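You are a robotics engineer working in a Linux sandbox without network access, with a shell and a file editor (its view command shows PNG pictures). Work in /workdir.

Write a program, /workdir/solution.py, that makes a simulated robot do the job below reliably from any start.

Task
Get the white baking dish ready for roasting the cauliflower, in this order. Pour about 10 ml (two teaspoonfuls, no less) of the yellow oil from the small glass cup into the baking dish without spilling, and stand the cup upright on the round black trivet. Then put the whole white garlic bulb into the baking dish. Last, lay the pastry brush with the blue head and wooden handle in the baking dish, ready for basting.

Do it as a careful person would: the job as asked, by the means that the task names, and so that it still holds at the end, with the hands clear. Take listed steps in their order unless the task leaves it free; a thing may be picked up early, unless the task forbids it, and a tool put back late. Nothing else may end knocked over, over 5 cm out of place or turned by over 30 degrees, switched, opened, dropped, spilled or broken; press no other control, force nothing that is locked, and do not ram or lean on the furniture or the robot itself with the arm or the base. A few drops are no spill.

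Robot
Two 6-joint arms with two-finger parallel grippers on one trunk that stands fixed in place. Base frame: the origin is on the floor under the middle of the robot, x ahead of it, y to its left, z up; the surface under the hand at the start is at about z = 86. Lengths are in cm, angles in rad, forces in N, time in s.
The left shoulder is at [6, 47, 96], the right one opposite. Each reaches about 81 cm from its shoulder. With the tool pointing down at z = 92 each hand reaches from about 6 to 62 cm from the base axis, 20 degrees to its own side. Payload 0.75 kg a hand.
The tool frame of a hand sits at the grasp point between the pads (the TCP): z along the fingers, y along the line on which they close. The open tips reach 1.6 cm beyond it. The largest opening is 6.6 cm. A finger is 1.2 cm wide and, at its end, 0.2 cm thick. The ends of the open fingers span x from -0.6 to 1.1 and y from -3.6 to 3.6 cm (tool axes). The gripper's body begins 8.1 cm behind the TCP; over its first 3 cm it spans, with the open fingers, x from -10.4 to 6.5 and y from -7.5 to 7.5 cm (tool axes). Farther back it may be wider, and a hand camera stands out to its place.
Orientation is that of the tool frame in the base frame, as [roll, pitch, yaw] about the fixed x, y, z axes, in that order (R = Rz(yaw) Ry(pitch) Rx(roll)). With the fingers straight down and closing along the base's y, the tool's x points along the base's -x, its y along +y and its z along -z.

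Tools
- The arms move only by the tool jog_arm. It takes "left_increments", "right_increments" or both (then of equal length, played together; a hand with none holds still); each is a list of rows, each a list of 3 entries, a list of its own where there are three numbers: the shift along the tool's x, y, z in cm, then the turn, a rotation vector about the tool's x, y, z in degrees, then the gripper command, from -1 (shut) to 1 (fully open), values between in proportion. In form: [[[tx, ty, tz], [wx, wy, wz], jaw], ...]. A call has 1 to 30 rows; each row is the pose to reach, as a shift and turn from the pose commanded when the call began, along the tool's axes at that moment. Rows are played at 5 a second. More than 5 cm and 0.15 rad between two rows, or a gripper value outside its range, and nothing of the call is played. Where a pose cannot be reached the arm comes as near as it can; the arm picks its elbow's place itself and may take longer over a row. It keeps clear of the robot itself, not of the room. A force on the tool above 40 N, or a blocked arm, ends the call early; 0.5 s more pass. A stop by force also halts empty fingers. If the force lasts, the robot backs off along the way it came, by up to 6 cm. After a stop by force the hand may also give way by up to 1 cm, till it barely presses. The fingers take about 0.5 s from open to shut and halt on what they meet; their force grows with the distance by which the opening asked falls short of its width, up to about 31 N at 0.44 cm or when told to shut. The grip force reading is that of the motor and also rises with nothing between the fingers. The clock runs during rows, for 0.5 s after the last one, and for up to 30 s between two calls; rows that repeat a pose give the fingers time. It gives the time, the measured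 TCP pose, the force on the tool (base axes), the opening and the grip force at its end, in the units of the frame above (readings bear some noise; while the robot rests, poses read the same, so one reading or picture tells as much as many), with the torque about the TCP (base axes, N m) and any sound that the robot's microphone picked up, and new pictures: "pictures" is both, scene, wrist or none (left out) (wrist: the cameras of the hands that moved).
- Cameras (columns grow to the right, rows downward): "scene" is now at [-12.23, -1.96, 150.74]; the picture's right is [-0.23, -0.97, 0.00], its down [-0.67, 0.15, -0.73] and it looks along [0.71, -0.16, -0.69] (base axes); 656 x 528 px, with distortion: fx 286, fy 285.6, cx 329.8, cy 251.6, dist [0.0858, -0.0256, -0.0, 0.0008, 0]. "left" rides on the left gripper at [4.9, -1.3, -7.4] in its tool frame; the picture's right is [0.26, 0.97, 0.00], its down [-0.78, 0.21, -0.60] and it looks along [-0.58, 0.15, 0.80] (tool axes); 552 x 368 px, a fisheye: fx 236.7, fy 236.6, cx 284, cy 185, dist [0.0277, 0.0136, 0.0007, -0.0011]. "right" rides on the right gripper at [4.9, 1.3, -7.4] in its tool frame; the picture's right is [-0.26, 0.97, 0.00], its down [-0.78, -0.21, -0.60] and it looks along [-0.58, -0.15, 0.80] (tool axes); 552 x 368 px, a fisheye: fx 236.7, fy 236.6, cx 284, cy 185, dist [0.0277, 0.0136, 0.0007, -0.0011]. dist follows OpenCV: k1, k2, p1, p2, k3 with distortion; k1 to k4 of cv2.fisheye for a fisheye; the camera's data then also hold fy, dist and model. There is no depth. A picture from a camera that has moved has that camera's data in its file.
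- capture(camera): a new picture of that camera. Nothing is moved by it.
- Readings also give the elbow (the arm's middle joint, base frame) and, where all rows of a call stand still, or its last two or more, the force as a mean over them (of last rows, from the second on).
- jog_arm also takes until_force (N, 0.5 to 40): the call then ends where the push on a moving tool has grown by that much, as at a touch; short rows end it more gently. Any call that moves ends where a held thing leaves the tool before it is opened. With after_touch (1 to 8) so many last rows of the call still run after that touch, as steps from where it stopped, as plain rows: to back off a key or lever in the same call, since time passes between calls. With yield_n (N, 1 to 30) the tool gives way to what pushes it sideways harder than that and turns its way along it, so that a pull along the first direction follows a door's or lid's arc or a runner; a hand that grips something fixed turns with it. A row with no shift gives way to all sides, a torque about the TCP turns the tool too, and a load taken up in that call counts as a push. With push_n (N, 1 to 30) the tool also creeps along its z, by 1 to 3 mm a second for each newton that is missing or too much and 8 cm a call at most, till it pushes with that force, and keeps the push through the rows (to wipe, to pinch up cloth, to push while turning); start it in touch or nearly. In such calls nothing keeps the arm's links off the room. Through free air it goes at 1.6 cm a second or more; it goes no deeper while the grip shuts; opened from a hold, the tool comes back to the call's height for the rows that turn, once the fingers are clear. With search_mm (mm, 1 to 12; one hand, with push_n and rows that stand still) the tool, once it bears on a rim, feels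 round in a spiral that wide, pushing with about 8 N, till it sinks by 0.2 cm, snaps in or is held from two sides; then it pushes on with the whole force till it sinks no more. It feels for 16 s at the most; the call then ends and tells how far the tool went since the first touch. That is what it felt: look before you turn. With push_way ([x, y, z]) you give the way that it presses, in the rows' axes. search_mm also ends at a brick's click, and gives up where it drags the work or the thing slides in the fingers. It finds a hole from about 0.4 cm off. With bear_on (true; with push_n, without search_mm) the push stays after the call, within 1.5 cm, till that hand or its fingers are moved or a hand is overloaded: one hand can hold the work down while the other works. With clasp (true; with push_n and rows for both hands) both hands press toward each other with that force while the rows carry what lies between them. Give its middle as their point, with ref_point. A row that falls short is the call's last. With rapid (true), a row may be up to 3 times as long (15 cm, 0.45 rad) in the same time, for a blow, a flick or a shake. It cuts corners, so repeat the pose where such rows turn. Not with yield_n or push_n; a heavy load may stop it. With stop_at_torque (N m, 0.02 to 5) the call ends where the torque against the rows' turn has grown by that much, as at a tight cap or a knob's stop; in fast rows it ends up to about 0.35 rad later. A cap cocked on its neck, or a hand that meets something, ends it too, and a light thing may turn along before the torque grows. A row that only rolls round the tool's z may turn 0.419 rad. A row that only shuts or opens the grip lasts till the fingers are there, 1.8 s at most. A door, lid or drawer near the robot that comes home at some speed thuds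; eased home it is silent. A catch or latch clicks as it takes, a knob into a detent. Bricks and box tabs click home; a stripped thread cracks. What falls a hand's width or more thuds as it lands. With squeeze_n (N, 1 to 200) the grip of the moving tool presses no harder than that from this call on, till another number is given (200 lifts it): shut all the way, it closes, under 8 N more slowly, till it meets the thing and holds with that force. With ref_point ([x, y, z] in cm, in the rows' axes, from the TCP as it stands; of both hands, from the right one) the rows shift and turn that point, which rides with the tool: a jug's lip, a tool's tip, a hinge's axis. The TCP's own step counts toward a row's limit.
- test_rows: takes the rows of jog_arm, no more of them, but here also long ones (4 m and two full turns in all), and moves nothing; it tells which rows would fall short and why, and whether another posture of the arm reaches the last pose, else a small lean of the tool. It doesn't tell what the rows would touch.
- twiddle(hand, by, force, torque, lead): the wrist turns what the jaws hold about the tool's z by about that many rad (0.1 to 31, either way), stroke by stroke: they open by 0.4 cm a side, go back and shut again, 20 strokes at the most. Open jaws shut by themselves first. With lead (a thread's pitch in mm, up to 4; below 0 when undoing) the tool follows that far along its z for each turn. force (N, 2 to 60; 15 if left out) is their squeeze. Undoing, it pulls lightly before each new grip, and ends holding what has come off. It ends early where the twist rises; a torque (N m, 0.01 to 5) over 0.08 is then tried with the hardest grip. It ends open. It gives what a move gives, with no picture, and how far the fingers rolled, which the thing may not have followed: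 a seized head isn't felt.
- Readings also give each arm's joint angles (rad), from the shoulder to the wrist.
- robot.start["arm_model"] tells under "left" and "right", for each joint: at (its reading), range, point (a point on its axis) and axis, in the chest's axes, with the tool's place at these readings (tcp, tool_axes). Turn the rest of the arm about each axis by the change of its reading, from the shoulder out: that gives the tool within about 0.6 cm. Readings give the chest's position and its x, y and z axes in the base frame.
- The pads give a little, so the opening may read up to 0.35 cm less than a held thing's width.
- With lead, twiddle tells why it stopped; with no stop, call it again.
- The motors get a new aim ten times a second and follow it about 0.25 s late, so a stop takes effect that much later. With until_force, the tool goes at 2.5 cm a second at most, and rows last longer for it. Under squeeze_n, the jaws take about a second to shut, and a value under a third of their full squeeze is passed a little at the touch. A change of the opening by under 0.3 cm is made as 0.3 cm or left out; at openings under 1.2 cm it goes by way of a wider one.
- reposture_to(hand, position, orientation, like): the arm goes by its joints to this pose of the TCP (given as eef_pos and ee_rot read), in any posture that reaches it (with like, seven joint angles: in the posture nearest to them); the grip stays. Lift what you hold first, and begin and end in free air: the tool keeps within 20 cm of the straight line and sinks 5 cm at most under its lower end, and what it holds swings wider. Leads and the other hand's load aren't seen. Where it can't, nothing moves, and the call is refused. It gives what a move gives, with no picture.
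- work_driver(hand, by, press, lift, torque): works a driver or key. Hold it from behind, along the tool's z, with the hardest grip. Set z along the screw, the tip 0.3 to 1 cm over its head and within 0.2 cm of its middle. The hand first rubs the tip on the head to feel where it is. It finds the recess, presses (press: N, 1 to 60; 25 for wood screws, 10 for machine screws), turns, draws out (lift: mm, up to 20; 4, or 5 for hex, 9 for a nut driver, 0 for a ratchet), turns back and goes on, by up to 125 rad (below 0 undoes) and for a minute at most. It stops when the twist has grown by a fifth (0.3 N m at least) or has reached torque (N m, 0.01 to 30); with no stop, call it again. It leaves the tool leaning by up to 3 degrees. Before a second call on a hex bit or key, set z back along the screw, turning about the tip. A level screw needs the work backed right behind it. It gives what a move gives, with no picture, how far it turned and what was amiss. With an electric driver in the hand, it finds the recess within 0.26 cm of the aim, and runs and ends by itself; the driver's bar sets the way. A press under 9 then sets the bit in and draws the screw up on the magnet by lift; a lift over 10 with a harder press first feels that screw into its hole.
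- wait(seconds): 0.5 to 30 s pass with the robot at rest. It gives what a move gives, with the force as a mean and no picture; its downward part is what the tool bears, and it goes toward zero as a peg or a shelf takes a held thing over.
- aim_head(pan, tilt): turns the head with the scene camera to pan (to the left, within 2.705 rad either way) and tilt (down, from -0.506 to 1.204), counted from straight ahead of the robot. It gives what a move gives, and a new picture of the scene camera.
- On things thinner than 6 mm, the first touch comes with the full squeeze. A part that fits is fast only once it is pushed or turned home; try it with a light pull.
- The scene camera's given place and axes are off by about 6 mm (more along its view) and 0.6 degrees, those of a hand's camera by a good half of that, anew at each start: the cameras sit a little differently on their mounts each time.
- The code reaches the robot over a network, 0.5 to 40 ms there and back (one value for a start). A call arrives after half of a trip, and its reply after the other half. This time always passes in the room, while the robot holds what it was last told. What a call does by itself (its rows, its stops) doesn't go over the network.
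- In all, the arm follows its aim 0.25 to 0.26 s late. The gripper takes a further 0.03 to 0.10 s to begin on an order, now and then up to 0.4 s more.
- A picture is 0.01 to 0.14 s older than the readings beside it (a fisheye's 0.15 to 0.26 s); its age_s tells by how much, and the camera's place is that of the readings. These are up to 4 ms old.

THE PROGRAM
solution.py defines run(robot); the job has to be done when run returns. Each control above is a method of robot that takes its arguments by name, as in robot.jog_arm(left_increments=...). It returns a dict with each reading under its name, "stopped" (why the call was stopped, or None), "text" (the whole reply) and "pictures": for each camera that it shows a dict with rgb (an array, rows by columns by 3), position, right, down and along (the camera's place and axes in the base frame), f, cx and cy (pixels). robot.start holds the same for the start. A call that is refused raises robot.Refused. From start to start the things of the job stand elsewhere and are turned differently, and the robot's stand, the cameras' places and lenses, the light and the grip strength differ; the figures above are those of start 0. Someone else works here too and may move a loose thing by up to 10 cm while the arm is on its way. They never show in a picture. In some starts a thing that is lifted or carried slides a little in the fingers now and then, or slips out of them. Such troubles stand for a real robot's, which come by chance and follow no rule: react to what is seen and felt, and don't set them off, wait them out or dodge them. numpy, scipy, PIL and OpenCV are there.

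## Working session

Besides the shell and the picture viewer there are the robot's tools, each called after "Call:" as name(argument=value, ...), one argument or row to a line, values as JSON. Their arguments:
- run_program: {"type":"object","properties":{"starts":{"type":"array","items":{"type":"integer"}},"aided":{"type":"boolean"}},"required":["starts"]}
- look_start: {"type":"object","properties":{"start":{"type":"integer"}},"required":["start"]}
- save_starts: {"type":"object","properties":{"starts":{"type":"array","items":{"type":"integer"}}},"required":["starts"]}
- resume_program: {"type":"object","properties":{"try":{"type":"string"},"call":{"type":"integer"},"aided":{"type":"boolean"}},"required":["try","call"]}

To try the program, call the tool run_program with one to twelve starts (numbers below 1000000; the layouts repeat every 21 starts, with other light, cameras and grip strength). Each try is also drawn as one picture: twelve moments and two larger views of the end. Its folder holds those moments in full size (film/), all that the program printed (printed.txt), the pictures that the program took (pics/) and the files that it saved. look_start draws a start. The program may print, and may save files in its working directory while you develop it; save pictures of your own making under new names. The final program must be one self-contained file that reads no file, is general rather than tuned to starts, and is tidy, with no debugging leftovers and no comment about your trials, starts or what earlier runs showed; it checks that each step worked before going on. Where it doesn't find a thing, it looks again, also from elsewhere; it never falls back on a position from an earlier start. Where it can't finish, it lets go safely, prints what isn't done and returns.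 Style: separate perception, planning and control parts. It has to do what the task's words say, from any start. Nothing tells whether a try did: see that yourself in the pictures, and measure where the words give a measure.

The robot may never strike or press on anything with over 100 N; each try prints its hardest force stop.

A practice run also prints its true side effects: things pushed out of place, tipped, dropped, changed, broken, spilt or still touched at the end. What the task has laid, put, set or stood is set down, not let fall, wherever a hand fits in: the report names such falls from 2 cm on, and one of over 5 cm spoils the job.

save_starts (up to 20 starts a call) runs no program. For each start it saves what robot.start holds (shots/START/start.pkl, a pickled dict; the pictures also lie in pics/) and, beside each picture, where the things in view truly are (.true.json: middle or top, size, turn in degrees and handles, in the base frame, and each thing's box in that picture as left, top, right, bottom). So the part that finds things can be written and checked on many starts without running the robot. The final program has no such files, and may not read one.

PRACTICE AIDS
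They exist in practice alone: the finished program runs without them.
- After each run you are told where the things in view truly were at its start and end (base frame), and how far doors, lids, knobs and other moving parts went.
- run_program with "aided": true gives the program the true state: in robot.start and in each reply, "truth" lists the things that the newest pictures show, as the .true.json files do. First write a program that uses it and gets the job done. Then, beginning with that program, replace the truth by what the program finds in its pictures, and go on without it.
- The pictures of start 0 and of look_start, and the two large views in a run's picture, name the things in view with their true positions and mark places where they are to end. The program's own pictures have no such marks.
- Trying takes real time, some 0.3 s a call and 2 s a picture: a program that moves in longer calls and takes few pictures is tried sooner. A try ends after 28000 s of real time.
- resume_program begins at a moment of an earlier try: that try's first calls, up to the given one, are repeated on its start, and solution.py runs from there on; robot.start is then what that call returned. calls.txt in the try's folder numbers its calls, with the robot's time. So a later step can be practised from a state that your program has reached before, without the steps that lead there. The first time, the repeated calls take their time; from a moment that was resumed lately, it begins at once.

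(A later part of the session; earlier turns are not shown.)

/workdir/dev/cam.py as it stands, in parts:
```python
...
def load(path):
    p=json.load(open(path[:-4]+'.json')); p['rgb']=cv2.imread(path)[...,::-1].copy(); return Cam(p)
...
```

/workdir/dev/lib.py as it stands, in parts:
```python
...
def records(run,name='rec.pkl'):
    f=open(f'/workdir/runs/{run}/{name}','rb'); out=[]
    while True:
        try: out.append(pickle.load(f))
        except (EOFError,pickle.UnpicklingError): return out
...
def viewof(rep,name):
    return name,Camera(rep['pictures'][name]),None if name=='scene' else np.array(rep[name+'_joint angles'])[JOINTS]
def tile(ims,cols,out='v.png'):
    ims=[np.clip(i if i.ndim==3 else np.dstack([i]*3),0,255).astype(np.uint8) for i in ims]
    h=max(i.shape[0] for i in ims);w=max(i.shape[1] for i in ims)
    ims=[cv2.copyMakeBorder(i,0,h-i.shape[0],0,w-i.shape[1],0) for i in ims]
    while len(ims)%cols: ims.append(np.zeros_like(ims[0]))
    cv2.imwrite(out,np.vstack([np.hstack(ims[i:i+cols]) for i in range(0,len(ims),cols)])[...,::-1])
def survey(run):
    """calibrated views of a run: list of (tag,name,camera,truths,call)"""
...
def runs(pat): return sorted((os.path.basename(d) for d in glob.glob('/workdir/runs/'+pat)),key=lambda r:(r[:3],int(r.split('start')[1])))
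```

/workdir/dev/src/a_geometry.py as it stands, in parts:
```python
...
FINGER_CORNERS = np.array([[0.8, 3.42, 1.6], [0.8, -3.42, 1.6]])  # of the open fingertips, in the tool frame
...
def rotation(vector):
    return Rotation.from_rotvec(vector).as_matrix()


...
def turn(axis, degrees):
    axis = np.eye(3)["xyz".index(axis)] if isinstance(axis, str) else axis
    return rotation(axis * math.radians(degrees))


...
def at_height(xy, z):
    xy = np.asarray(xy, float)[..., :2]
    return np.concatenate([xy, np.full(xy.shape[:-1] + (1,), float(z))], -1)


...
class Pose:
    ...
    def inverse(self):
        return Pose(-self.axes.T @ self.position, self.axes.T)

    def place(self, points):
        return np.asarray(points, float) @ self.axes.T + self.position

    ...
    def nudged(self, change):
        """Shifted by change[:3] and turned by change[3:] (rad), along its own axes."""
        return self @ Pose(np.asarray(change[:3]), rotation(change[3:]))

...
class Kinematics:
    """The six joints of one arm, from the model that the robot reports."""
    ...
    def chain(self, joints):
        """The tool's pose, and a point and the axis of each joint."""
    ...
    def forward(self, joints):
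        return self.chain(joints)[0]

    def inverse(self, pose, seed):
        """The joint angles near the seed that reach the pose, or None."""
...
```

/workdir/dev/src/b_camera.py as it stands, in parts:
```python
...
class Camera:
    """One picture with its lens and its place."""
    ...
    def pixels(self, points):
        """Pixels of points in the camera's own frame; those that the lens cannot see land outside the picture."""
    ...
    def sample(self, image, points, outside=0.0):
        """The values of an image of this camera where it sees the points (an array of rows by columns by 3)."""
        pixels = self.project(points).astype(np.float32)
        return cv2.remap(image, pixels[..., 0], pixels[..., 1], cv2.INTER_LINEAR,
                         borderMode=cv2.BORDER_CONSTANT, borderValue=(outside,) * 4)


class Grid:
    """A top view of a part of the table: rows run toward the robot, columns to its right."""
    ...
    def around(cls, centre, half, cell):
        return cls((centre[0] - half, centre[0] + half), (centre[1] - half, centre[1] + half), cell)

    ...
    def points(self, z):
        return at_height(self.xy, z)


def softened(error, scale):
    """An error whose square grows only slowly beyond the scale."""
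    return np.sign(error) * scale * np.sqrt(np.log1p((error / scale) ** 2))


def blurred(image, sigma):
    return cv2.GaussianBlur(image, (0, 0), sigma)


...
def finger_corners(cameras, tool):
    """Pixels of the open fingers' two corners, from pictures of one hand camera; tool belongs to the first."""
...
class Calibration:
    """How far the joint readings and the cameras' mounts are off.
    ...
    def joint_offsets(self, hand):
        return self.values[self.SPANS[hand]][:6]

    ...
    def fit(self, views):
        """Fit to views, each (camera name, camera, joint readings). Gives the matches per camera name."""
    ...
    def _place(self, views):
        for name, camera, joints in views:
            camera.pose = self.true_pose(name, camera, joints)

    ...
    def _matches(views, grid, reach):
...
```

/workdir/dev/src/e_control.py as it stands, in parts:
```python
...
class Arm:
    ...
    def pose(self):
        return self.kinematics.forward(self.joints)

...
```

View /workdir/dev/v.png

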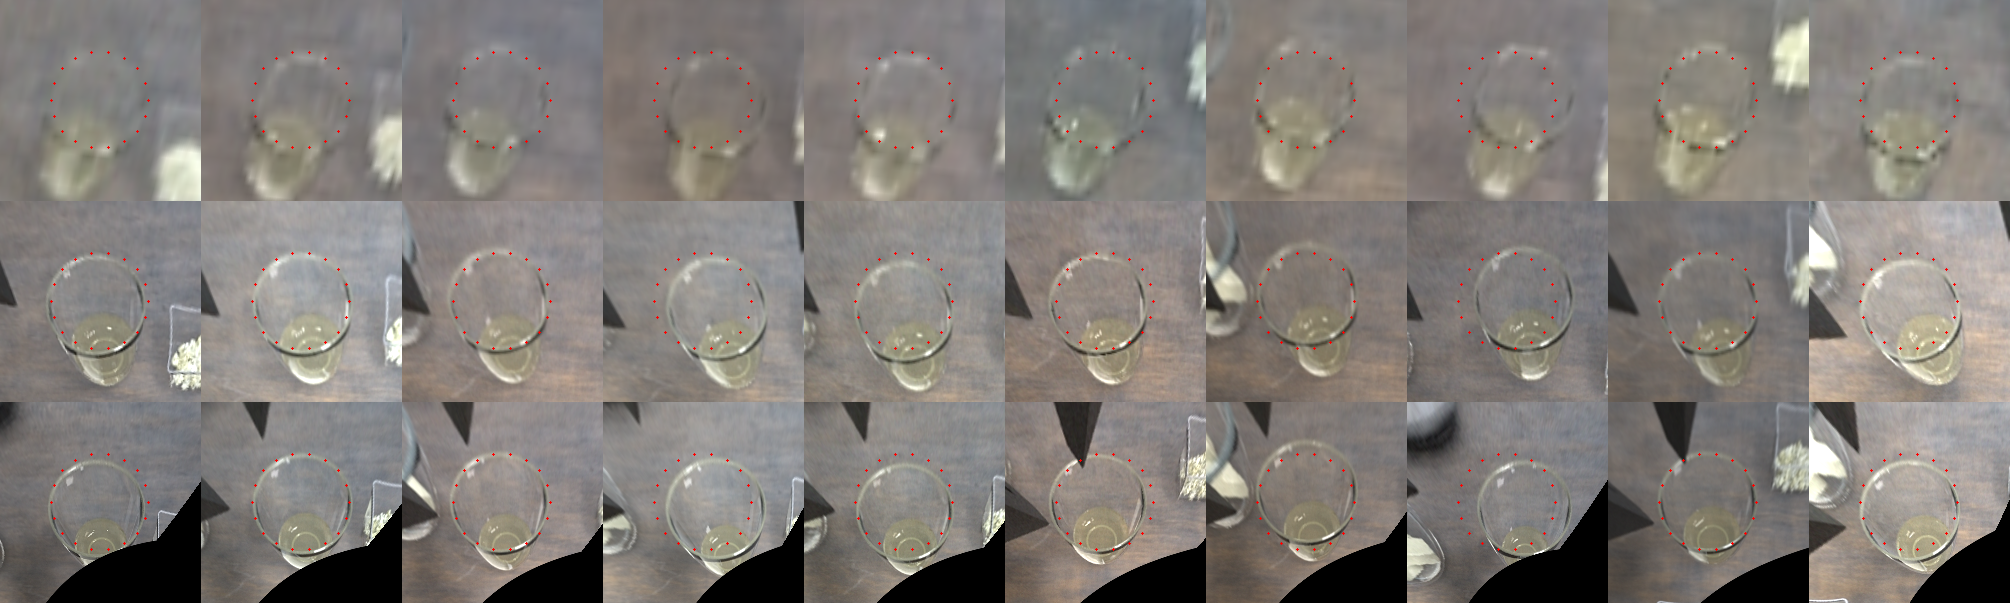

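```bash
cd /workdir/dev; cat > t.py <<'E'
from lib import *
for run in ('014_start5','014_start9','014_start7'):
    V=survey(run); views=[(n,c,None) for t,n,c,T,_ in V if t in('cal','cup_near','garlic_hi','trivet','brush_hi') and (n!='scene' or t=='cal')]
    grid=Grid((20,100),(-80,65),0.15); owners,rays=Calibration._matches(views,grid,6); n=len(views)
    P=np.array([c.pose.position for _,c,_ in views]); A=np.array([c.pose.axes for _,c,_ in views])
    def f(v,raw=False):
        v=v.reshape(n,6); o=(P+v[:,:3])[owners]; w=np.einsum('nsij,nsj->nsi',(rotation(v[:,3:])@A)[owners],rays); s=(86-o[...,2])/w[...,2]; sp=o[...,:2]+w[...,:2]*s[...,None]
        e=(sp[:,0]-sp[:,1])/np.sqrt(s.prod(1))[:,None]
        if raw: return np.median(np.abs(e))
        return np.r_[softened(e/.06,1.5).ravel(),(v/([.15]*3+[.005]*3)).ravel()]
    r=least_squares(f,np.zeros(6*n),x_scale=np.tile([.15]*3+[.005]*3,n),max_nfev=15); print(run,f(0*r.x,True),f(r.x,True))
    for i,v in enumerate(r.x.reshape(n,6)): print('  ',views[i][0][0],v[:3],np.degrees(v[3:]),(owners==i).sum())
E
python t.py
```

```text
014_start5 0.08785254433747633 0.024444934892877808
   s [-0.18 -0.15 -0.19] [-0.07 -0.15  0.16] 564
   l [-0.13  0.07 -0.03] [-0.34  0.09  0.3 ] 474
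   l [-0.22  0.08  0.06] [-0.34  0.05  0.14] 437
   l [-0.09 -0.13  0.  ] [-0.29  0.2   0.92] 376
   l [-0.    0.06  0.05] [-0.32  0.15  0.13] 499
   l [-0.03 -0.14 -0.02] [-0.18  0.07  0.18] 334
   l [-0.06  0.    0.06] [-0.54  0.2   0.22] 429
   r [-0.05  0.04 -0.1 ] [-0.08 -0.29 -0.61] 277
   r [ 0.02  0.01 -0.01] [-0.2  -0.32 -0.23] 278
   r [-0.07  0.09 -0.03] [-0.2  -0.34 -0.55] 271
   r [ 0.1  -0.02  0.01] [ 0.08 -0.21 -0.44] 368
   r [ 0.13 -0.04  0.11] [ 0.   -0.24 -0.55] 281
   r [ 0.16 -0.02  0.15] [ 0.05 -0.05 -0.63] 251
   r [0.05 0.02 0.02] [-0.49 -0.52 -0.43] 294
   r [ 0.06 -0.    0.07] [ 0.24 -0.37 -0.54] 255
   r [ 0.12 -0.02  0.14] [-0.33 -0.16 -0.54] 307
   r [ 0.06  0.11 -0.05] [-0.09 -0.59 -0.38] 278
   r [ 0.24  0.07 -0.02] [ 0.06 -0.28 -0.52] 186
   l [-0.09 -0.04  0.08] [-0.23  0.13  0.37] 399
014_start9 0.06426510661842677 0.02241054753554541
   s [ 0.15  0.21 -0.17] [-0.23  0.05 -0.05] 1438
   l [-0.05  0.14 -0.19] [-0.58  0.13 -0.05] 573
   l [-0.23  0.02 -0.09] [-0.42  0.03 -0.27] 544
   l [-0.01 -0.01 -0.19] [-0.63  0.21  0.1 ] 504
   l [-0.07  0.21  0.03] [-0.75  0.19 -0.17] 578
   l [-0.05 -0.06 -0.16] [-0.43  0.01 -0.2 ] 456
   l [-0.01  0.15 -0.11] [-0.77  0.16 -0.37] 513
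   r [-0.01 -0.13  0.02] [-0.02  0.07 -0.01] 433
   r [-0.05 -0.09  0.01] [-0.07 -0.03  0.23] 396
   r [ 0.07 -0.05  0.01] [0.03 0.19 0.13] 387
   r [-0.01 -0.03 -0.06] [-0.03  0.06  0.09] 420
   r [-0.02 -0.02  0.12] [-0.21  0.2   0.05] 399
   r [ 0.03 -0.06  0.04] [0.16 0.29 0.12] 265
   r [ 0.07 -0.08 -0.06] [-0.14 -0.04  0.16] 388
   r [ 0.02 -0.04 -0.07] [0.25 0.11 0.05] 329
   r [ 0.04 -0.08 -0.02] [-0.05  0.13  0.17] 161
   r [ 0.01 -0.07 -0.03] [-0.01 -0.03  0.17] 302
   r [ 0.07 -0.07  0.01] [-0.09  0.03 -0.01] 64
   l [ 0.06  0.05 -0.24] [-0.63  0.24 -0.13] 442
014_start7 0.053140009939683694 0.01780650302615577
   s [0.03 0.1  0.  ] [-0.08 -0.01 -0.02] 898
   l [-0.01 -0.02 -0.09] [ 0.   -0.08  0.11] 578
   l [ 0.03  0.03 -0.  ] [-0.07 -0.01 -0.03] 533
   l [-0.07 -0.04 -0.06] [-0.06 -0.19  0.08] 414
   l [0.03 0.06 0.  ] [-0.11 -0.   -0.04] 567
   l [ 0.04 -0.12 -0.08] [ 0.09 -0.14  0.02] 328
   l [ 0.05 -0.01 -0.09] [-0.16 -0.06  0.04] 438
   r [-0.07 -0.12 -0.03] [ 0.04 -0.25 -0.09] 439
   r [-0.03 -0.05 -0.01] [-0.06 -0.28  0.11] 417
   r [-0.09  0.06 -0.02] [-0.09 -0.37 -0.12] 424
   r [-0.1  -0.05 -0.04] [ 0.02 -0.27  0.14] 462
   r [-0.04 -0.    0.09] [-0.05 -0.24  0.04] 399
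   r [ 0.   -0.04  0.17] [ 0.18 -0.05  0.07] 237
   r [0.03 0.03 0.11] [-0.34 -0.25 -0.06] 329
   r [0.05 0.06 0.01] [ 0.13 -0.31 -0.01] 369
   r [0.04 0.01 0.14] [-0.04 -0.3   0.  ] 335
   r [ 0.12 -0.01 -0.12] [-0.21 -0.37  0.21] 210
   r [-0.   -0.08 -0.04] [ 0.04 -0.33 -0.04] 254
   l [0.   0.19 0.05] [-0.08 -0.01 -0.08] 551
```

```bash
cd /workdir/dev; cat > t.py <<'E'
from lib import *
import copy
for run in ('014_start5','014_start9','014_start7','014_start11'):
    R=records(run); st=R[0][4]; K={h:Kinematics(st,h) for h in ('right','left')}; last={}; views=[]
    cal=Calibration(K); cal.values=np.load(f'../runs/{run}/cal.npy')
    for n,name,tag,kw,rep in R:
        last={**last,**rep}
        if name=='capture' and tag in('cal','cup_near','garlic_hi','trivet','brush_hi') and (kw['camera']!='scene' or tag=='cal'): views.append(viewof(last,kw['camera']))
    cal._place(views); owners,rays=Calibration._matches(views,Grid((20,100),(-80,65),0.15),6)
    corners={}
    for hand in K:
        first=next(i for i,v in enumerate(views) if v[0]==hand); corners[first]=finger_corners([c for n,c,_ in views if n==hand],K[hand].forward(views[first][2]+cal.joint_offsets(hand)))
    def torque(k,q):
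        tool,P,A=k.chain(q); pts=[(P[1]+P[2])/2,(P[2]+P[4])/2,(P[4]+tool.position)/2]; t=np.zeros(6)
        for c,m,f in zip(pts,[.8,.8,.9],[1,2,4]):
            for j in range(f+1): t[j]+=A[j]@np.cross((c-P[j])/100,[0,0,-9.8*m])
        return t
    TQ=[None if n=='scene' else torque(K[n],q) for n,c,q in views]; MT=[None if n=='scene' else K[n].forward(q).inverse()@c.reported for n,c,q in views]
    S=np.r_[Calibration.SPREAD,np.tile([.5]*3+[.01]*3+[.003]*6+[.01]*6,2)]
    for label,use in (('plain',[0,0,0,0]),('shift',[1,0,0,0]),('base',[1,1,0,0]),('flex',[0,0,1,0]),('gain',[0,0,0,1]),('base+flex',[1,1,1,0])):
        on=np.r_[np.ones(30),np.tile(np.repeat(use,[3,3,6,6]),2)]>0
        def f(x,raw=False):
            v=np.zeros(66); v[on]=x; poses=[]; ex=[]
            for i,(n,c,q) in enumerate(views):
                if n=='scene': poses.append(c.reported.nudged(v[24:30])); continue
                o=v[cal.SPANS[n]]; e=v[30:48] if n=='right' else v[48:]
                B=Pose(K[n].shoulder,np.eye(3)); m=MT[i].nudged(o[6:])
                poses.append(B.nudged(e[:6])@B.inverse()@K[n].forward(q+o[:6]+e[6:12]*TQ[i]+e[12:]*(q-[0,0,1.5,0,1.3,0]))@m)
                if i in corners: ex.append(8*(c.pixels(m.inverse().place(FINGER_CORNERS))-corners[i]).ravel())
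            o=np.array([p.position for p in poses])[owners]; w=np.einsum('nsij,nsj->nsi',np.array([p.axes for p in poses])[owners],rays); s=(86-o[...,2])/w[...,2]; sp=o[...,:2]+w[...,:2]*s[...,None]
            e=(sp[:,0]-sp[:,1])/np.sqrt(s.prod(1))[:,None]
            if raw: return round(np.median(np.abs(e)),3),v
            return np.r_[softened(e/.08,1.5).ravel(),*ex,3*x/S[on]]
        r=least_squares(f,np.r_[cal.values,np.zeros(36)][on],x_scale=S[on],max_nfev=15); e,v=f(r.x,True)
        print(run,label,e,round(r.cost),*([v[30:33],np.degrees(v[33:36]),v[48:51],np.degrees(v[51:54])] if label=='base' else []),*([np.degrees(v[36:42]),np.degrees(v[54:60])] if 'flex' in label else []))
E
python t.py
```

```text
014_start5 plain 0.084 4551
014_start5 shift 0.077 4178
014_start5 base 0.071 3885 [ 0.29  0.35 -0.38] [-0.64  0.91  0.02] [-0.   -0.41 -0.08] [-0.18  1.07 -0.08]
014_start5 flex 0.07 3976 [ 0.   -0.1  -0.05  0.53  0.25 -0.  ] [-0.   -0.08 -0.39  0.07  0.27  0.  ]
014_start5 gain 0.063 3619
014_start5 base+flex 0.063 3568 [ 0.   -0.05 -0.07  0.48  0.14 -0.  ] [ 0.   -0.01 -0.3   0.12  0.04  0.  ]
014_start9 plain 0.063 4493
014_start9 shift 0.062 4244
014_start9 base 0.054 3759 [-0.29  0.1   0.06] [-0.05  0.13 -0.08] [-0.67  0.06 -0.13] [-0.58  0.74 -0.03]
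014_start9 flex 0.054 3792 [-0.   -0.02 -0.03  0.57 -0.14 -0.  ] [-0.   -0.07 -0.35 -0.03  0.17  0.  ]
014_start9 gain 0.051 3555
014_start9 base+flex 0.043 2967 [-0.   -0.   -0.03  0.66 -0.14  0.  ] [ 0.   -0.01 -0.3  -0.01 -0.13  0.  ]
014_start7 plain 0.054 3859
014_start7 shift 0.051 3721
014_start7 base 0.049 3428 [-0.03 -0.13  0.19] [-0.28  0.64  0.07] [ 0.5   0.22 -0.13] [0.2  1.14 0.03]
014_start7 flex 0.045 3170 [-0.    0.01 -0.04  0.52 -0.22  0.  ] [-0.   -0.05 -0.11  0.26  0.21  0.  ]
014_start7 gain 0.041 2970
014_start7 base+flex 0.043 2935 [ 0.    0.02 -0.04  0.45 -0.27 -0.  ] [ 0.   -0.03 -0.09  0.21  0.07  0.  ]
014_start11 plain 0.059 2465
014_start11 shift 0.056 2256
014_start11 base 0.05 2051 [-0.24  0.25 -0.07] [ 0.06  0.42 -0.03] [-0.27 -0.57 -0.37] [0.04 1.57 0.06]
014_start11 flex 0.054 2226 [-0.   -0.02  0.11  0.18 -0.19 -0.  ] [ 0.   -0.15  0.1  -0.    0.34  0.  ]
014_start11 gain 0.052 2043
014_start11 base+flex 0.049 1925 [ 0.    0.01  0.03  0.21 -0.15 -0.  ] [-0.   -0.08  0.15  0.03  0.15  0.  ]
```

```bash
cd /workdir/dev; python - <<'E'
s=open('t.py').read()
a=s.index("for run in"); b=s.index("    cal._place(views)")
s=s[:a]+"""for run in ('005_start0','005_start2'):
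    log=pickle.load(open(f'../runs/{run}/log.pkl','rb')); st=log[0][1]
    K={h:Kinematics(st,h) for h in ('right','left')}; cal=Calibration(K)
    idx=[2,5,6,7,9,11,13,14,18,23,25,26,27,28,31]
    views=[viewof(st,'scene')]+[viewof(log[i][1],log[i][0]) for i in idx]; cal.fit(views)
"""+s[b:]
open('t2.py','w').write(s)
E
python t2.py; python - <<'E'
from lib import *
R=records('014_start5')
for n,name,tag,kw,rep in R[:12]:
    if name=='capture': print(rep['text'][:300],rep['taken'],{k:v for k,v in rep['pictures'][kw['camera']].items() if k!='rgb'})
E
```

```text
005_start0 plain 0.03 1364
005_start0 shift 0.029 1318
005_start0 base 0.029 1240 [ 0.31 -0.26 -0.  ] [ 0.17  0.46 -0.15] [ 0.17  0.04 -0.13] [0.04 0.32 0.  ]
005_start0 flex 0.028 1208 [-0.   -0.04 -0.11 -0.06 -0.1  -0.  ] [-0.   -0.   -0.1  -0.   -0.13  0.  ]
005_start0 gain 0.029 1223
005_start0 base+flex 0.028 1114 [-0.   -0.03 -0.08 -0.08 -0.13 -0.  ] [ 0.   -0.01 -0.12  0.   -0.1   0.  ]
005_start2 plain 0.041 1628
005_start2 shift 0.039 1571
005_start2 base 0.038 1475 [-0.04  0.06 -0.03] [-0.21  0.08 -0.02] [ 0.1  -0.09 -0.24] [-0.13  0.58  0.04]
005_start2 flex 0.038 1403 [ 0.   -0.03 -0.11 -0.04 -0.18 -0.  ] [ 0.   -0.05 -0.17 -0.   -0.18  0.  ]
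005_start2 gain 0.038 1362
005_start2 base+flex 0.036 1302 [ 0.   -0.04 -0.11 -0.03 -0.17  0.  ] [ 0.   -0.02 -0.13  0.   -0.07  0.  ]
taken  {'position': array([-12.27,  -0.85, 150.37]), 'right': array([-0.1 , -0.99,  0.  ]), 'down': array([-0.71,  0.07, -0.7 ]), 'along': array([ 0.69, -0.07, -0.72]), 'f': 258.0, 'cx': 329.8, 'cy': 251.6, 'fy': 257.7, 'dist': array([ 0.09, -0.03, -0.  ,  0.  ,  0.  ]), 'model': 'radial', 'age_s': 0.036}
taken  {'position': array([ 31.83,  33.95, 116.16]), 'right': array([ 0.17,  0.99, -0.01]), 'down': array([ 0.79, -0.13,  0.6 ]), 'along': array([ 0.59, -0.11, -0.8 ]), 'f': 236.7, 'cx': 284.0, 'cy': 185.0, 'fy': 236.6, 'dist': array([ 0.03,  0.01,  0.  , -0.  ]), 'model': 'fisheye', 'age_s': 0.196}
taken  {'position': array([ 38.39,  26.97, 108.48]), 'right': array([-0.64,  0.77,  0.  ]), 'down': array([0.62, 0.51, 0.59]), 'along': array([ 0.46,  0.38, -0.8 ]), 'f': 236.7, 'cx': 284.0, 'cy': 185.0, 'fy': 236.6, 'dist': array([ 0.03,  0.01,  0.  , -0.  ]), 'model': 'fisheye', 'age_s': 0.198}
taken  {'position': array([ 38.48,  31.48, 108.27]), 'right': array([0.91, 0.42, 0.  ]), 'down': array([ 0.34, -0.73,  0.59]), 'along': array([ 0.25, -0.54, -0.8 ]), 'f': 236.7, 'cx': 284.0, 'cy': 185.0, 'fy': 236.6, 'dist': array([ 0.03,  0.01,  0.  , -0.  ]), 'model': 'fisheye', 'age_s': 0.187}
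```

```bash
cd /workdir/dev; cat > t.py <<'E'
from lib import *
ims=[]
for run in runs('014_*')[:9]:
    V=survey(run); c=V[0][2]
    g=Grid((18,95),(-75,65),0.22); ims.append(c.sample(c.rgb,g.points(87.5)))
tile(ims,3)
E
python t.py
```

```text
(no output)
```

View /workdir/dev/v.png

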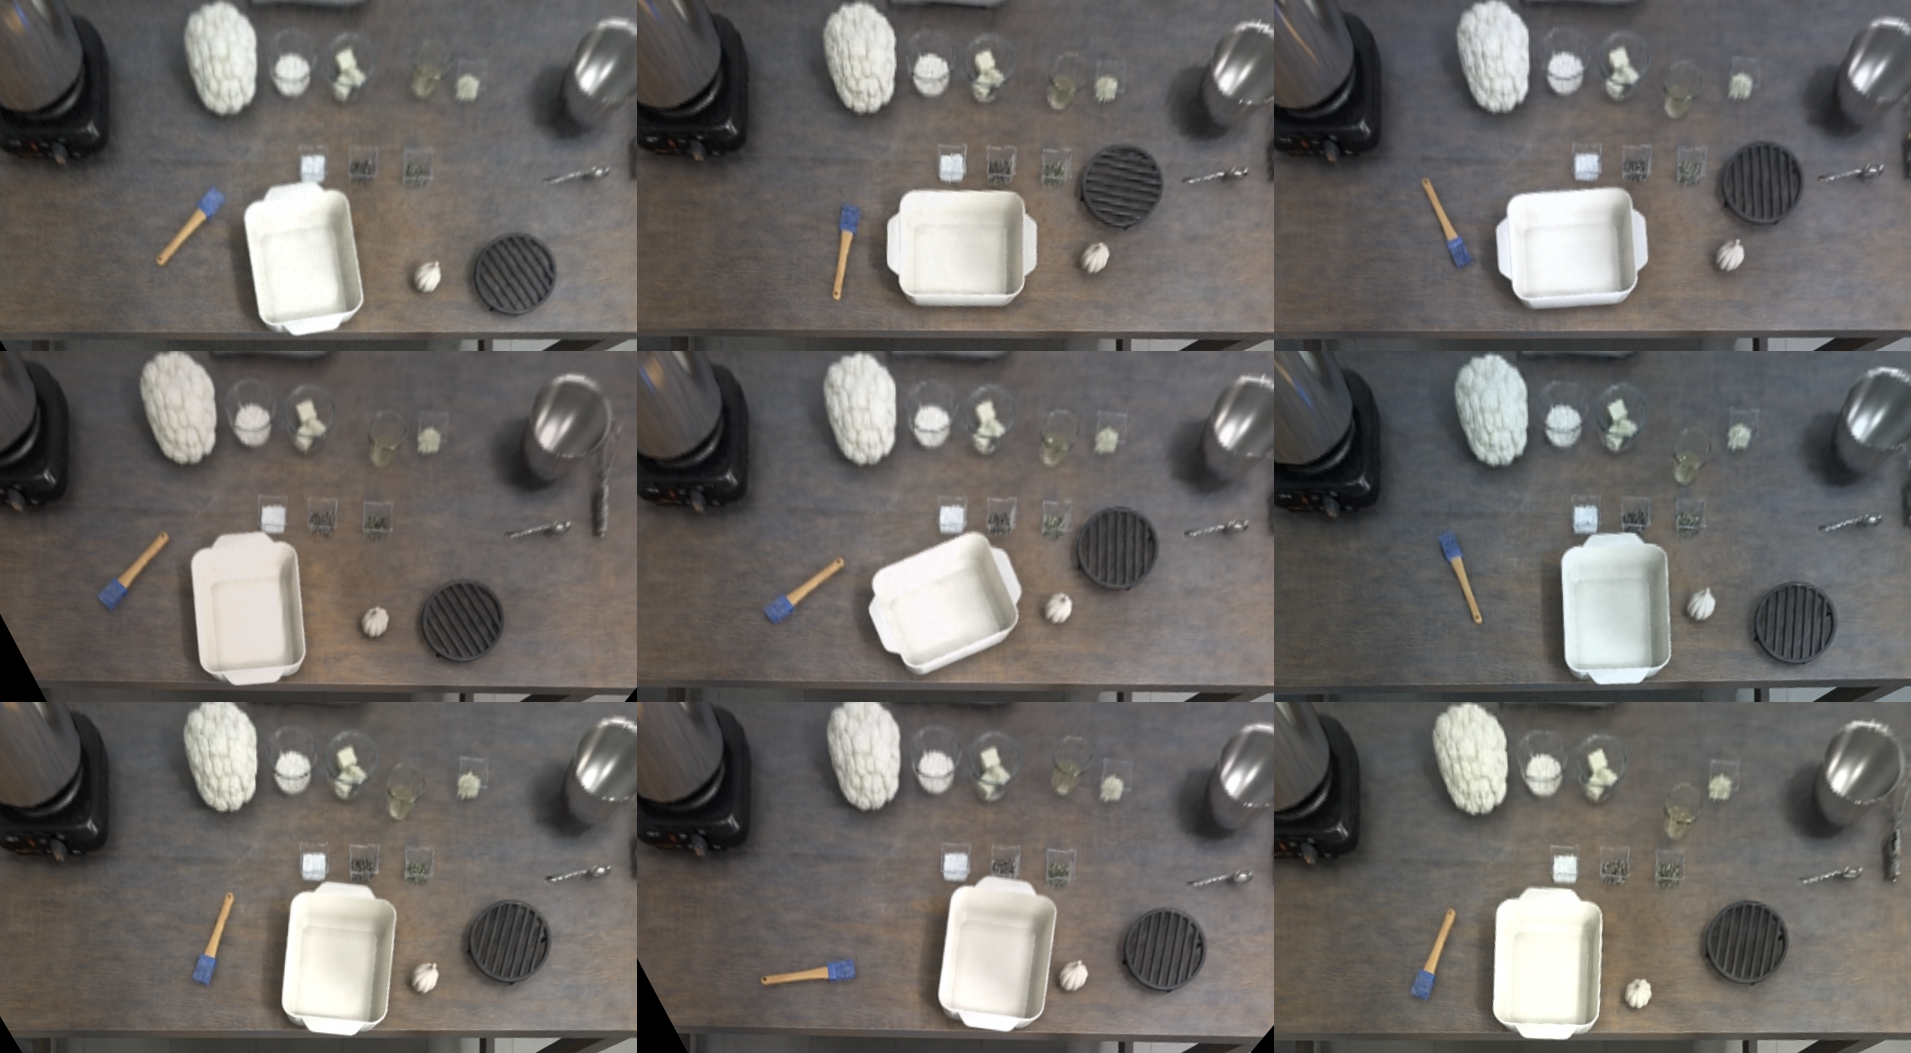

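```bash
cd /workdir/dev; cat > t.py <<'E'
from lib import *
ims=[]
def crop(cam,t,half,z,n=250):
    u=np.linspace(half,-half,n); X,Y=np.meshgrid(u,u,indexing='ij')
    return cam.sample(cam.rgb,np.stack([X,Y,0*X],-1)@turn('z',t['yaw']).T+at_height(t['centre'],z))
for run in runs('014_*')[:4]:
    V=survey(run); D={(t,n):(c,T) for t,n,c,T,_ in V}
    for key,name,half,z in ((('dish','right'),'baking dish',17.5,91.5),(('dish','scene'),'baking dish',17.5,91.5),(('trivet','right'),'trivet',12.5,87.8),(('garlic_hi','right'),'garlic bulb',5,88),(('garlic_lo','right'),'garlic bulb',5,88),(('brush_hi','left'),'pastry brush',12.5,86.8),(('brush_lo','left'),'pastry brush',12.5,86.8)):
        c,T=D[key]; ims.append(crop(c,T[name],half,z))
tile(ims,7)
E
python t.py
```

```text
(no output)
```

View /workdir/dev/v.png

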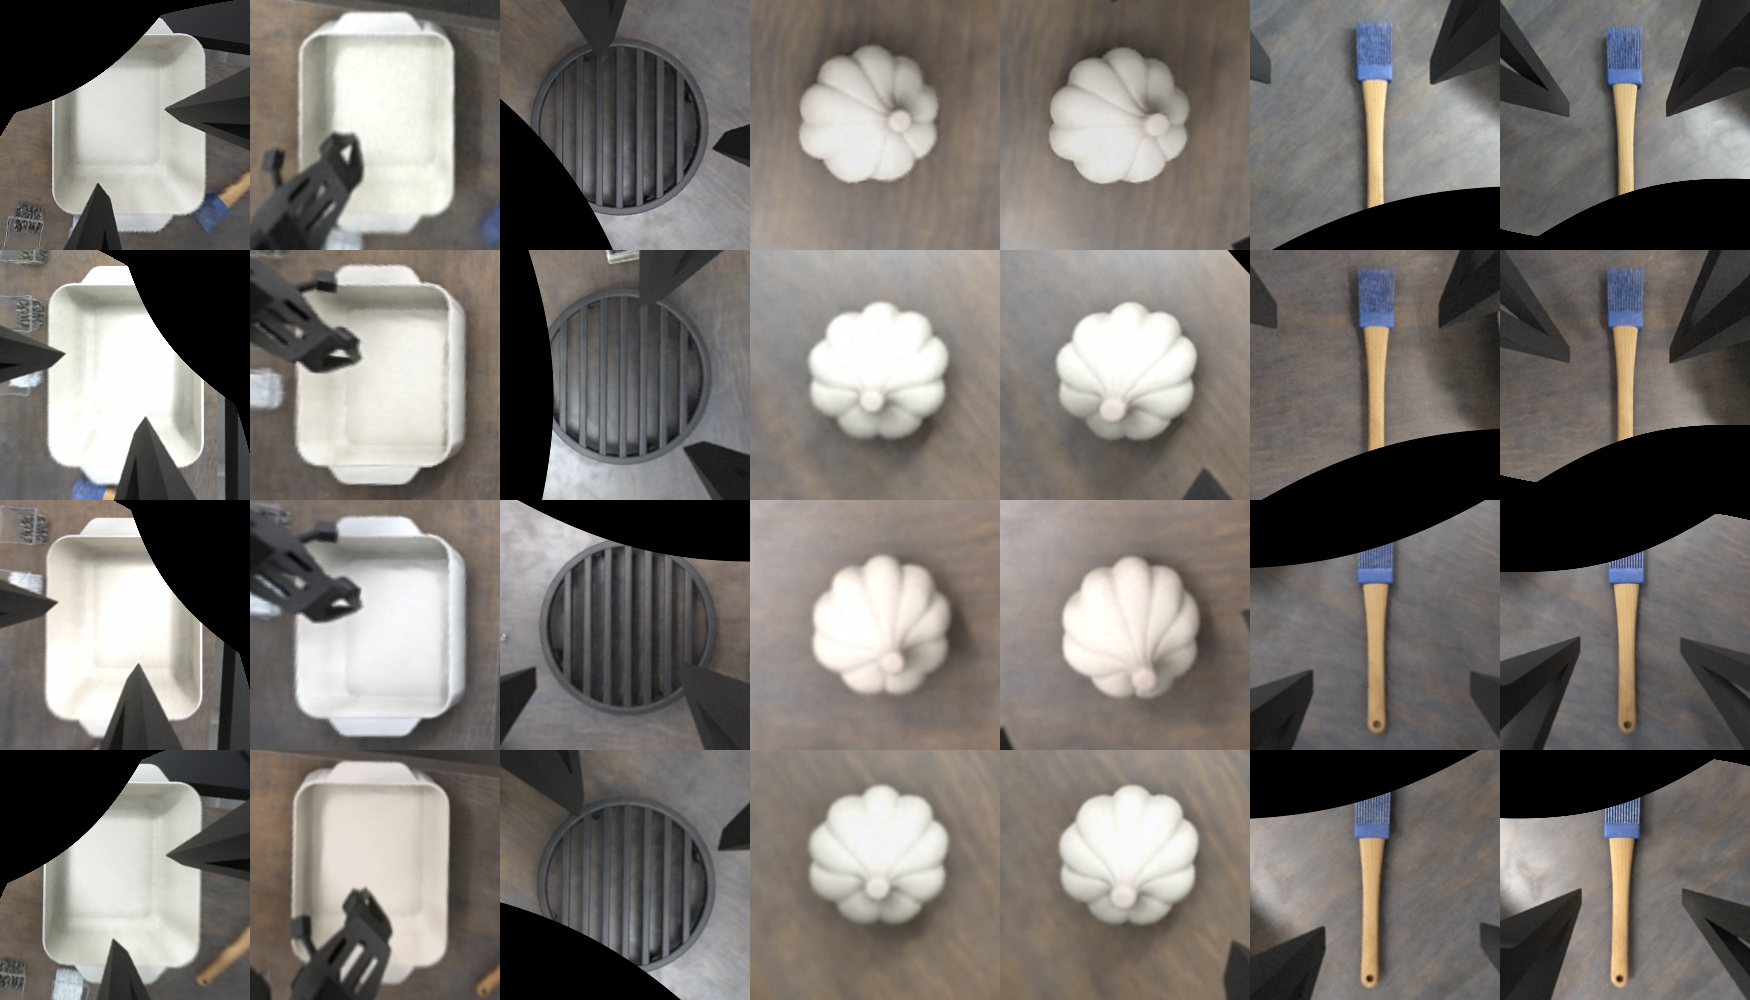

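```bash
cd /workdir/dev; cat > t.py <<'E'
from lib import *
ims=[]
for run in runs('014_*')[2:8:2]:
    V=survey(run)
    for i in (0,15):
        c=V[i][2]; g=Grid((20,95),(-60,40),0.22); L=np.log(c.sample(c.rgb,g.points(87.5))+8); ok=L.mean(2)>np.log(8+50); L-=np.median(L[ok],0)
        L=blurred(L,2); gr=L[...,1]-0.62*L[...,0]-0.38*L[...,2]
        ims+=[128+gr*1500]+([128+(L[...,0]-L[...,2])*300,128+L.mean(2)*120] if i==0 else [])
tile(ims,4)
P={'salt':(59,-4,87.3),'parm':(79,.7,88),'butter':(78,-11.9,88),'chop':(77.6,-38.7,87),'herb':(58.2,-26.8,87),'caul':(77.6,15.5,93)}
F={}
for s in range(40):
    st=pickle.load(open(f'../shots/{s}/start.pkl','rb')); c=Camera(st['pictures']['scene']); T={}
    for k in ('scene','right','left'): T.update({t['name']:t for t in json.load(open(f'../shots/{s}/pics/000_{k}.true.json'))['things']})
    ref=[(n,P[k]) for n,k in (('salt dish','salt'),('seasoning dish','herb')) if n in T]
    if not ref: continue
    off=np.r_[np.array(T[ref[0][0]]['centre'][:2])-ref[0][1][:2],0]
    g=Grid((25,90),(-60,40),0.5); L=np.log(c.sample(c.rgb,g.points(86))+8); wood=np.median(L[L.mean(2)>np.log(58)],0)
    for k,p in list({k:np.array(v)+off for k,v in P.items()}.items())+[(n[:6],np.array(T[n]['centre'])-[0,0,.7]) for n in ('garlic bulb','baking dish','glass oil cup','trivet') if n in T]:
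        l=np.median(np.log(c.sample(c.rgb,Grid.around(p,1.3,.3).points(p[2]))+8).reshape(-1,3),0)-wood
        if l.mean()>-.3 or k=='trivet': F.setdefault(k,[]).append([l.mean(),l[0]-l[2],l[1]-.62*l[0]-.38*l[2]])
np.set_printoptions(precision=3)
for k,v in F.items(): print(k,len(v),*np.percentile(v,[3,50,97],axis=0).T)
E
python t.py
```

```text
salt 35 [0.234 0.62  0.76 ] [-0.16  -0.141 -0.116] [0.027 0.03  0.036]
parm 23 [-0.178  0.668  0.742] [-0.103 -0.071 -0.057] [0.022 0.028 0.034]
butter 36 [0.421 0.497 0.618] [-0.027 -0.     0.025] [0.05  0.061 0.071]
herb 34 [-0.214 -0.04   0.033] [-0.027 -0.008  0.011] [0.015 0.051 0.067]
caul 18 [0.184 0.665 0.729] [-0.073 -0.061 -0.032] [0.025 0.033 0.037]
garlic 36 [0.583 0.675 0.793] [-0.056 -0.016 -0.001] [0.008 0.017 0.027]
baking 36 [0.669 0.779 0.826] [-0.104 -0.047 -0.009] [-0.001  0.025  0.034]
glass  34 [-0.044  0.029  0.067] [0.033 0.079 0.115] [0.04  0.052 0.06 ]
trivet 36 [-0.714 -0.417 -0.217] [-0.104 -0.074 -0.043] [-0.002  0.005  0.016]
chop 20 [0.019 0.439 0.514] [-0.069 -0.007  0.015] [0.02  0.056 0.064]
```

View /workdir/dev/v.png

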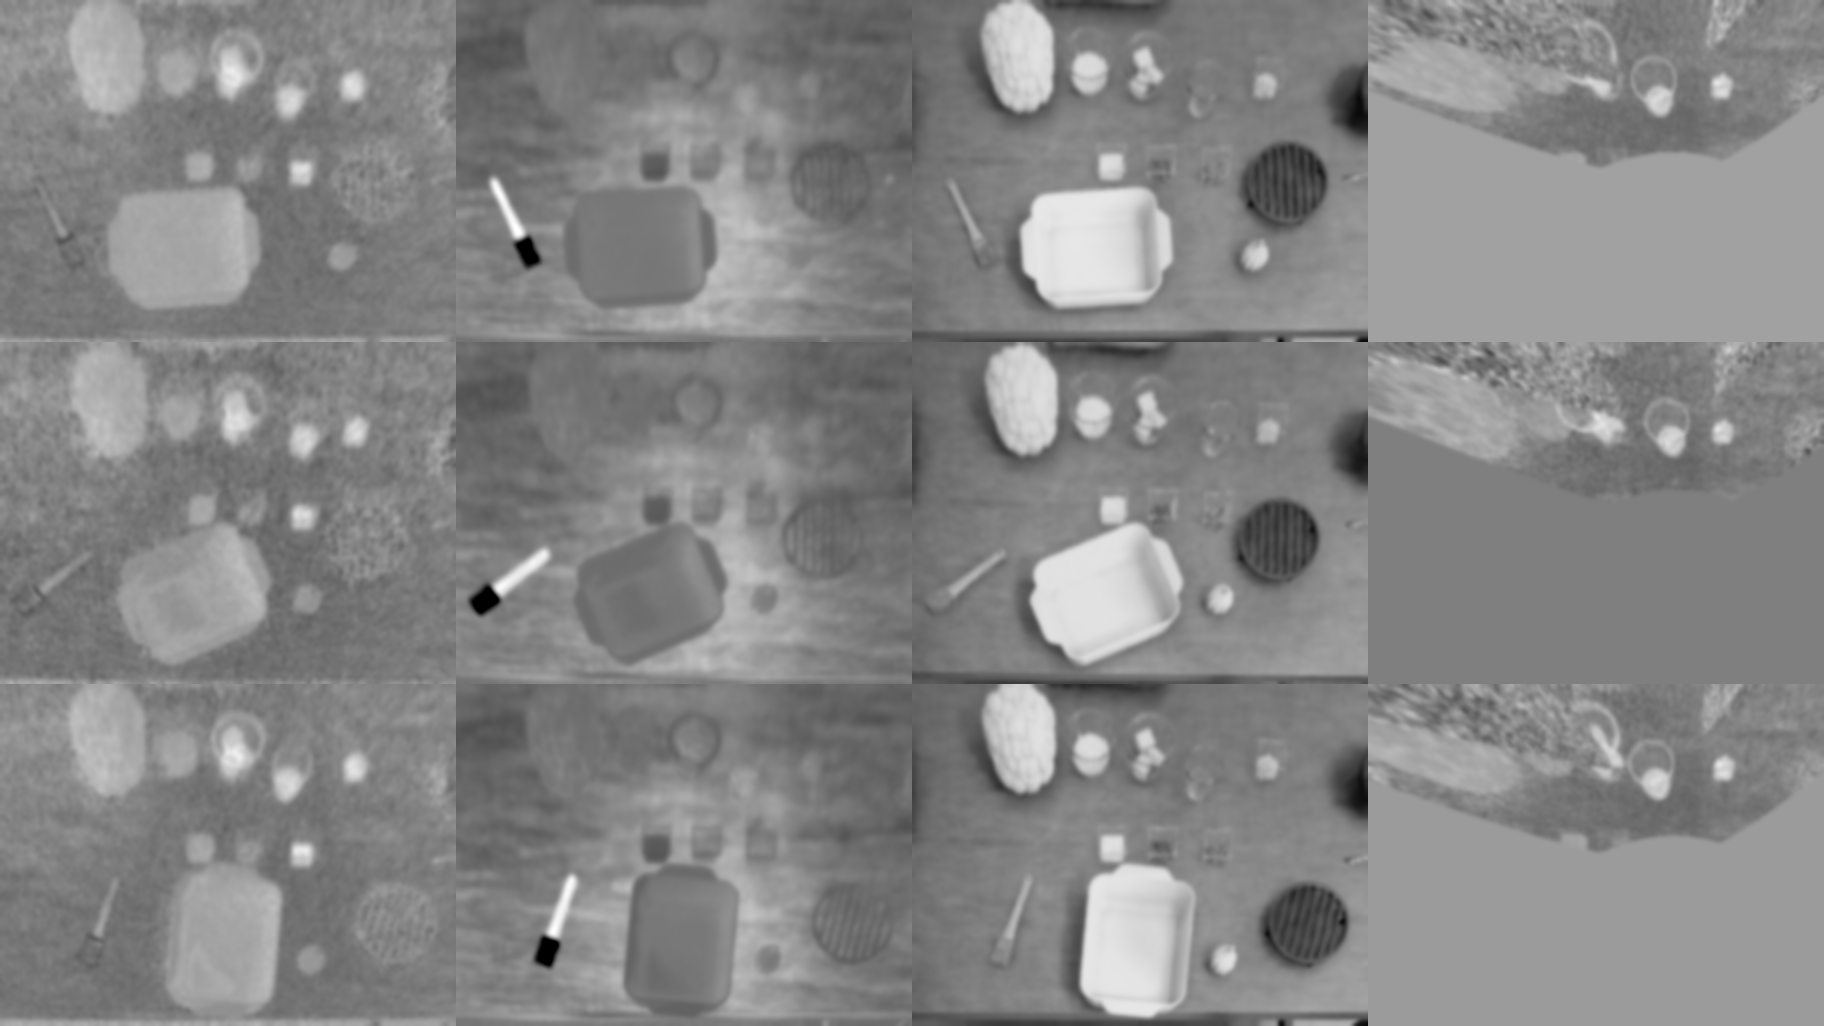

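```bash
cd /workdir/dev; cat > t.py <<'E'
from lib import *
ims=[]
src=[survey(r)[16][2].rgb for r in ('014_start5','014_start7','014_start11')]+[cv2.imread(f)[...,::-1].astype(np.float32) for f in ('../runs/006_start0/pics/018_right.png','../runs/006_start0/pics/024_right.png','../runs/007_start0/pics/031_right.png')]
for rgb in src:
    rgb=rgb[::-1,::-1][140:368,220:500]; L=np.log(rgb+20); g=L[...,1]-.62*L[...,0]-.38*L[...,2]; b=L.mean(2)
    d=blurred(g,1.8)-blurred(g,6)
    ims+=[rgb,128+d*6000,128+(blurred(b,1.5)-blurred(b,5))*700]
tile([ims[i*3+k] for k in range(3) for i in range(6)],6)
E
python t.py
```

```text
(no output)
```

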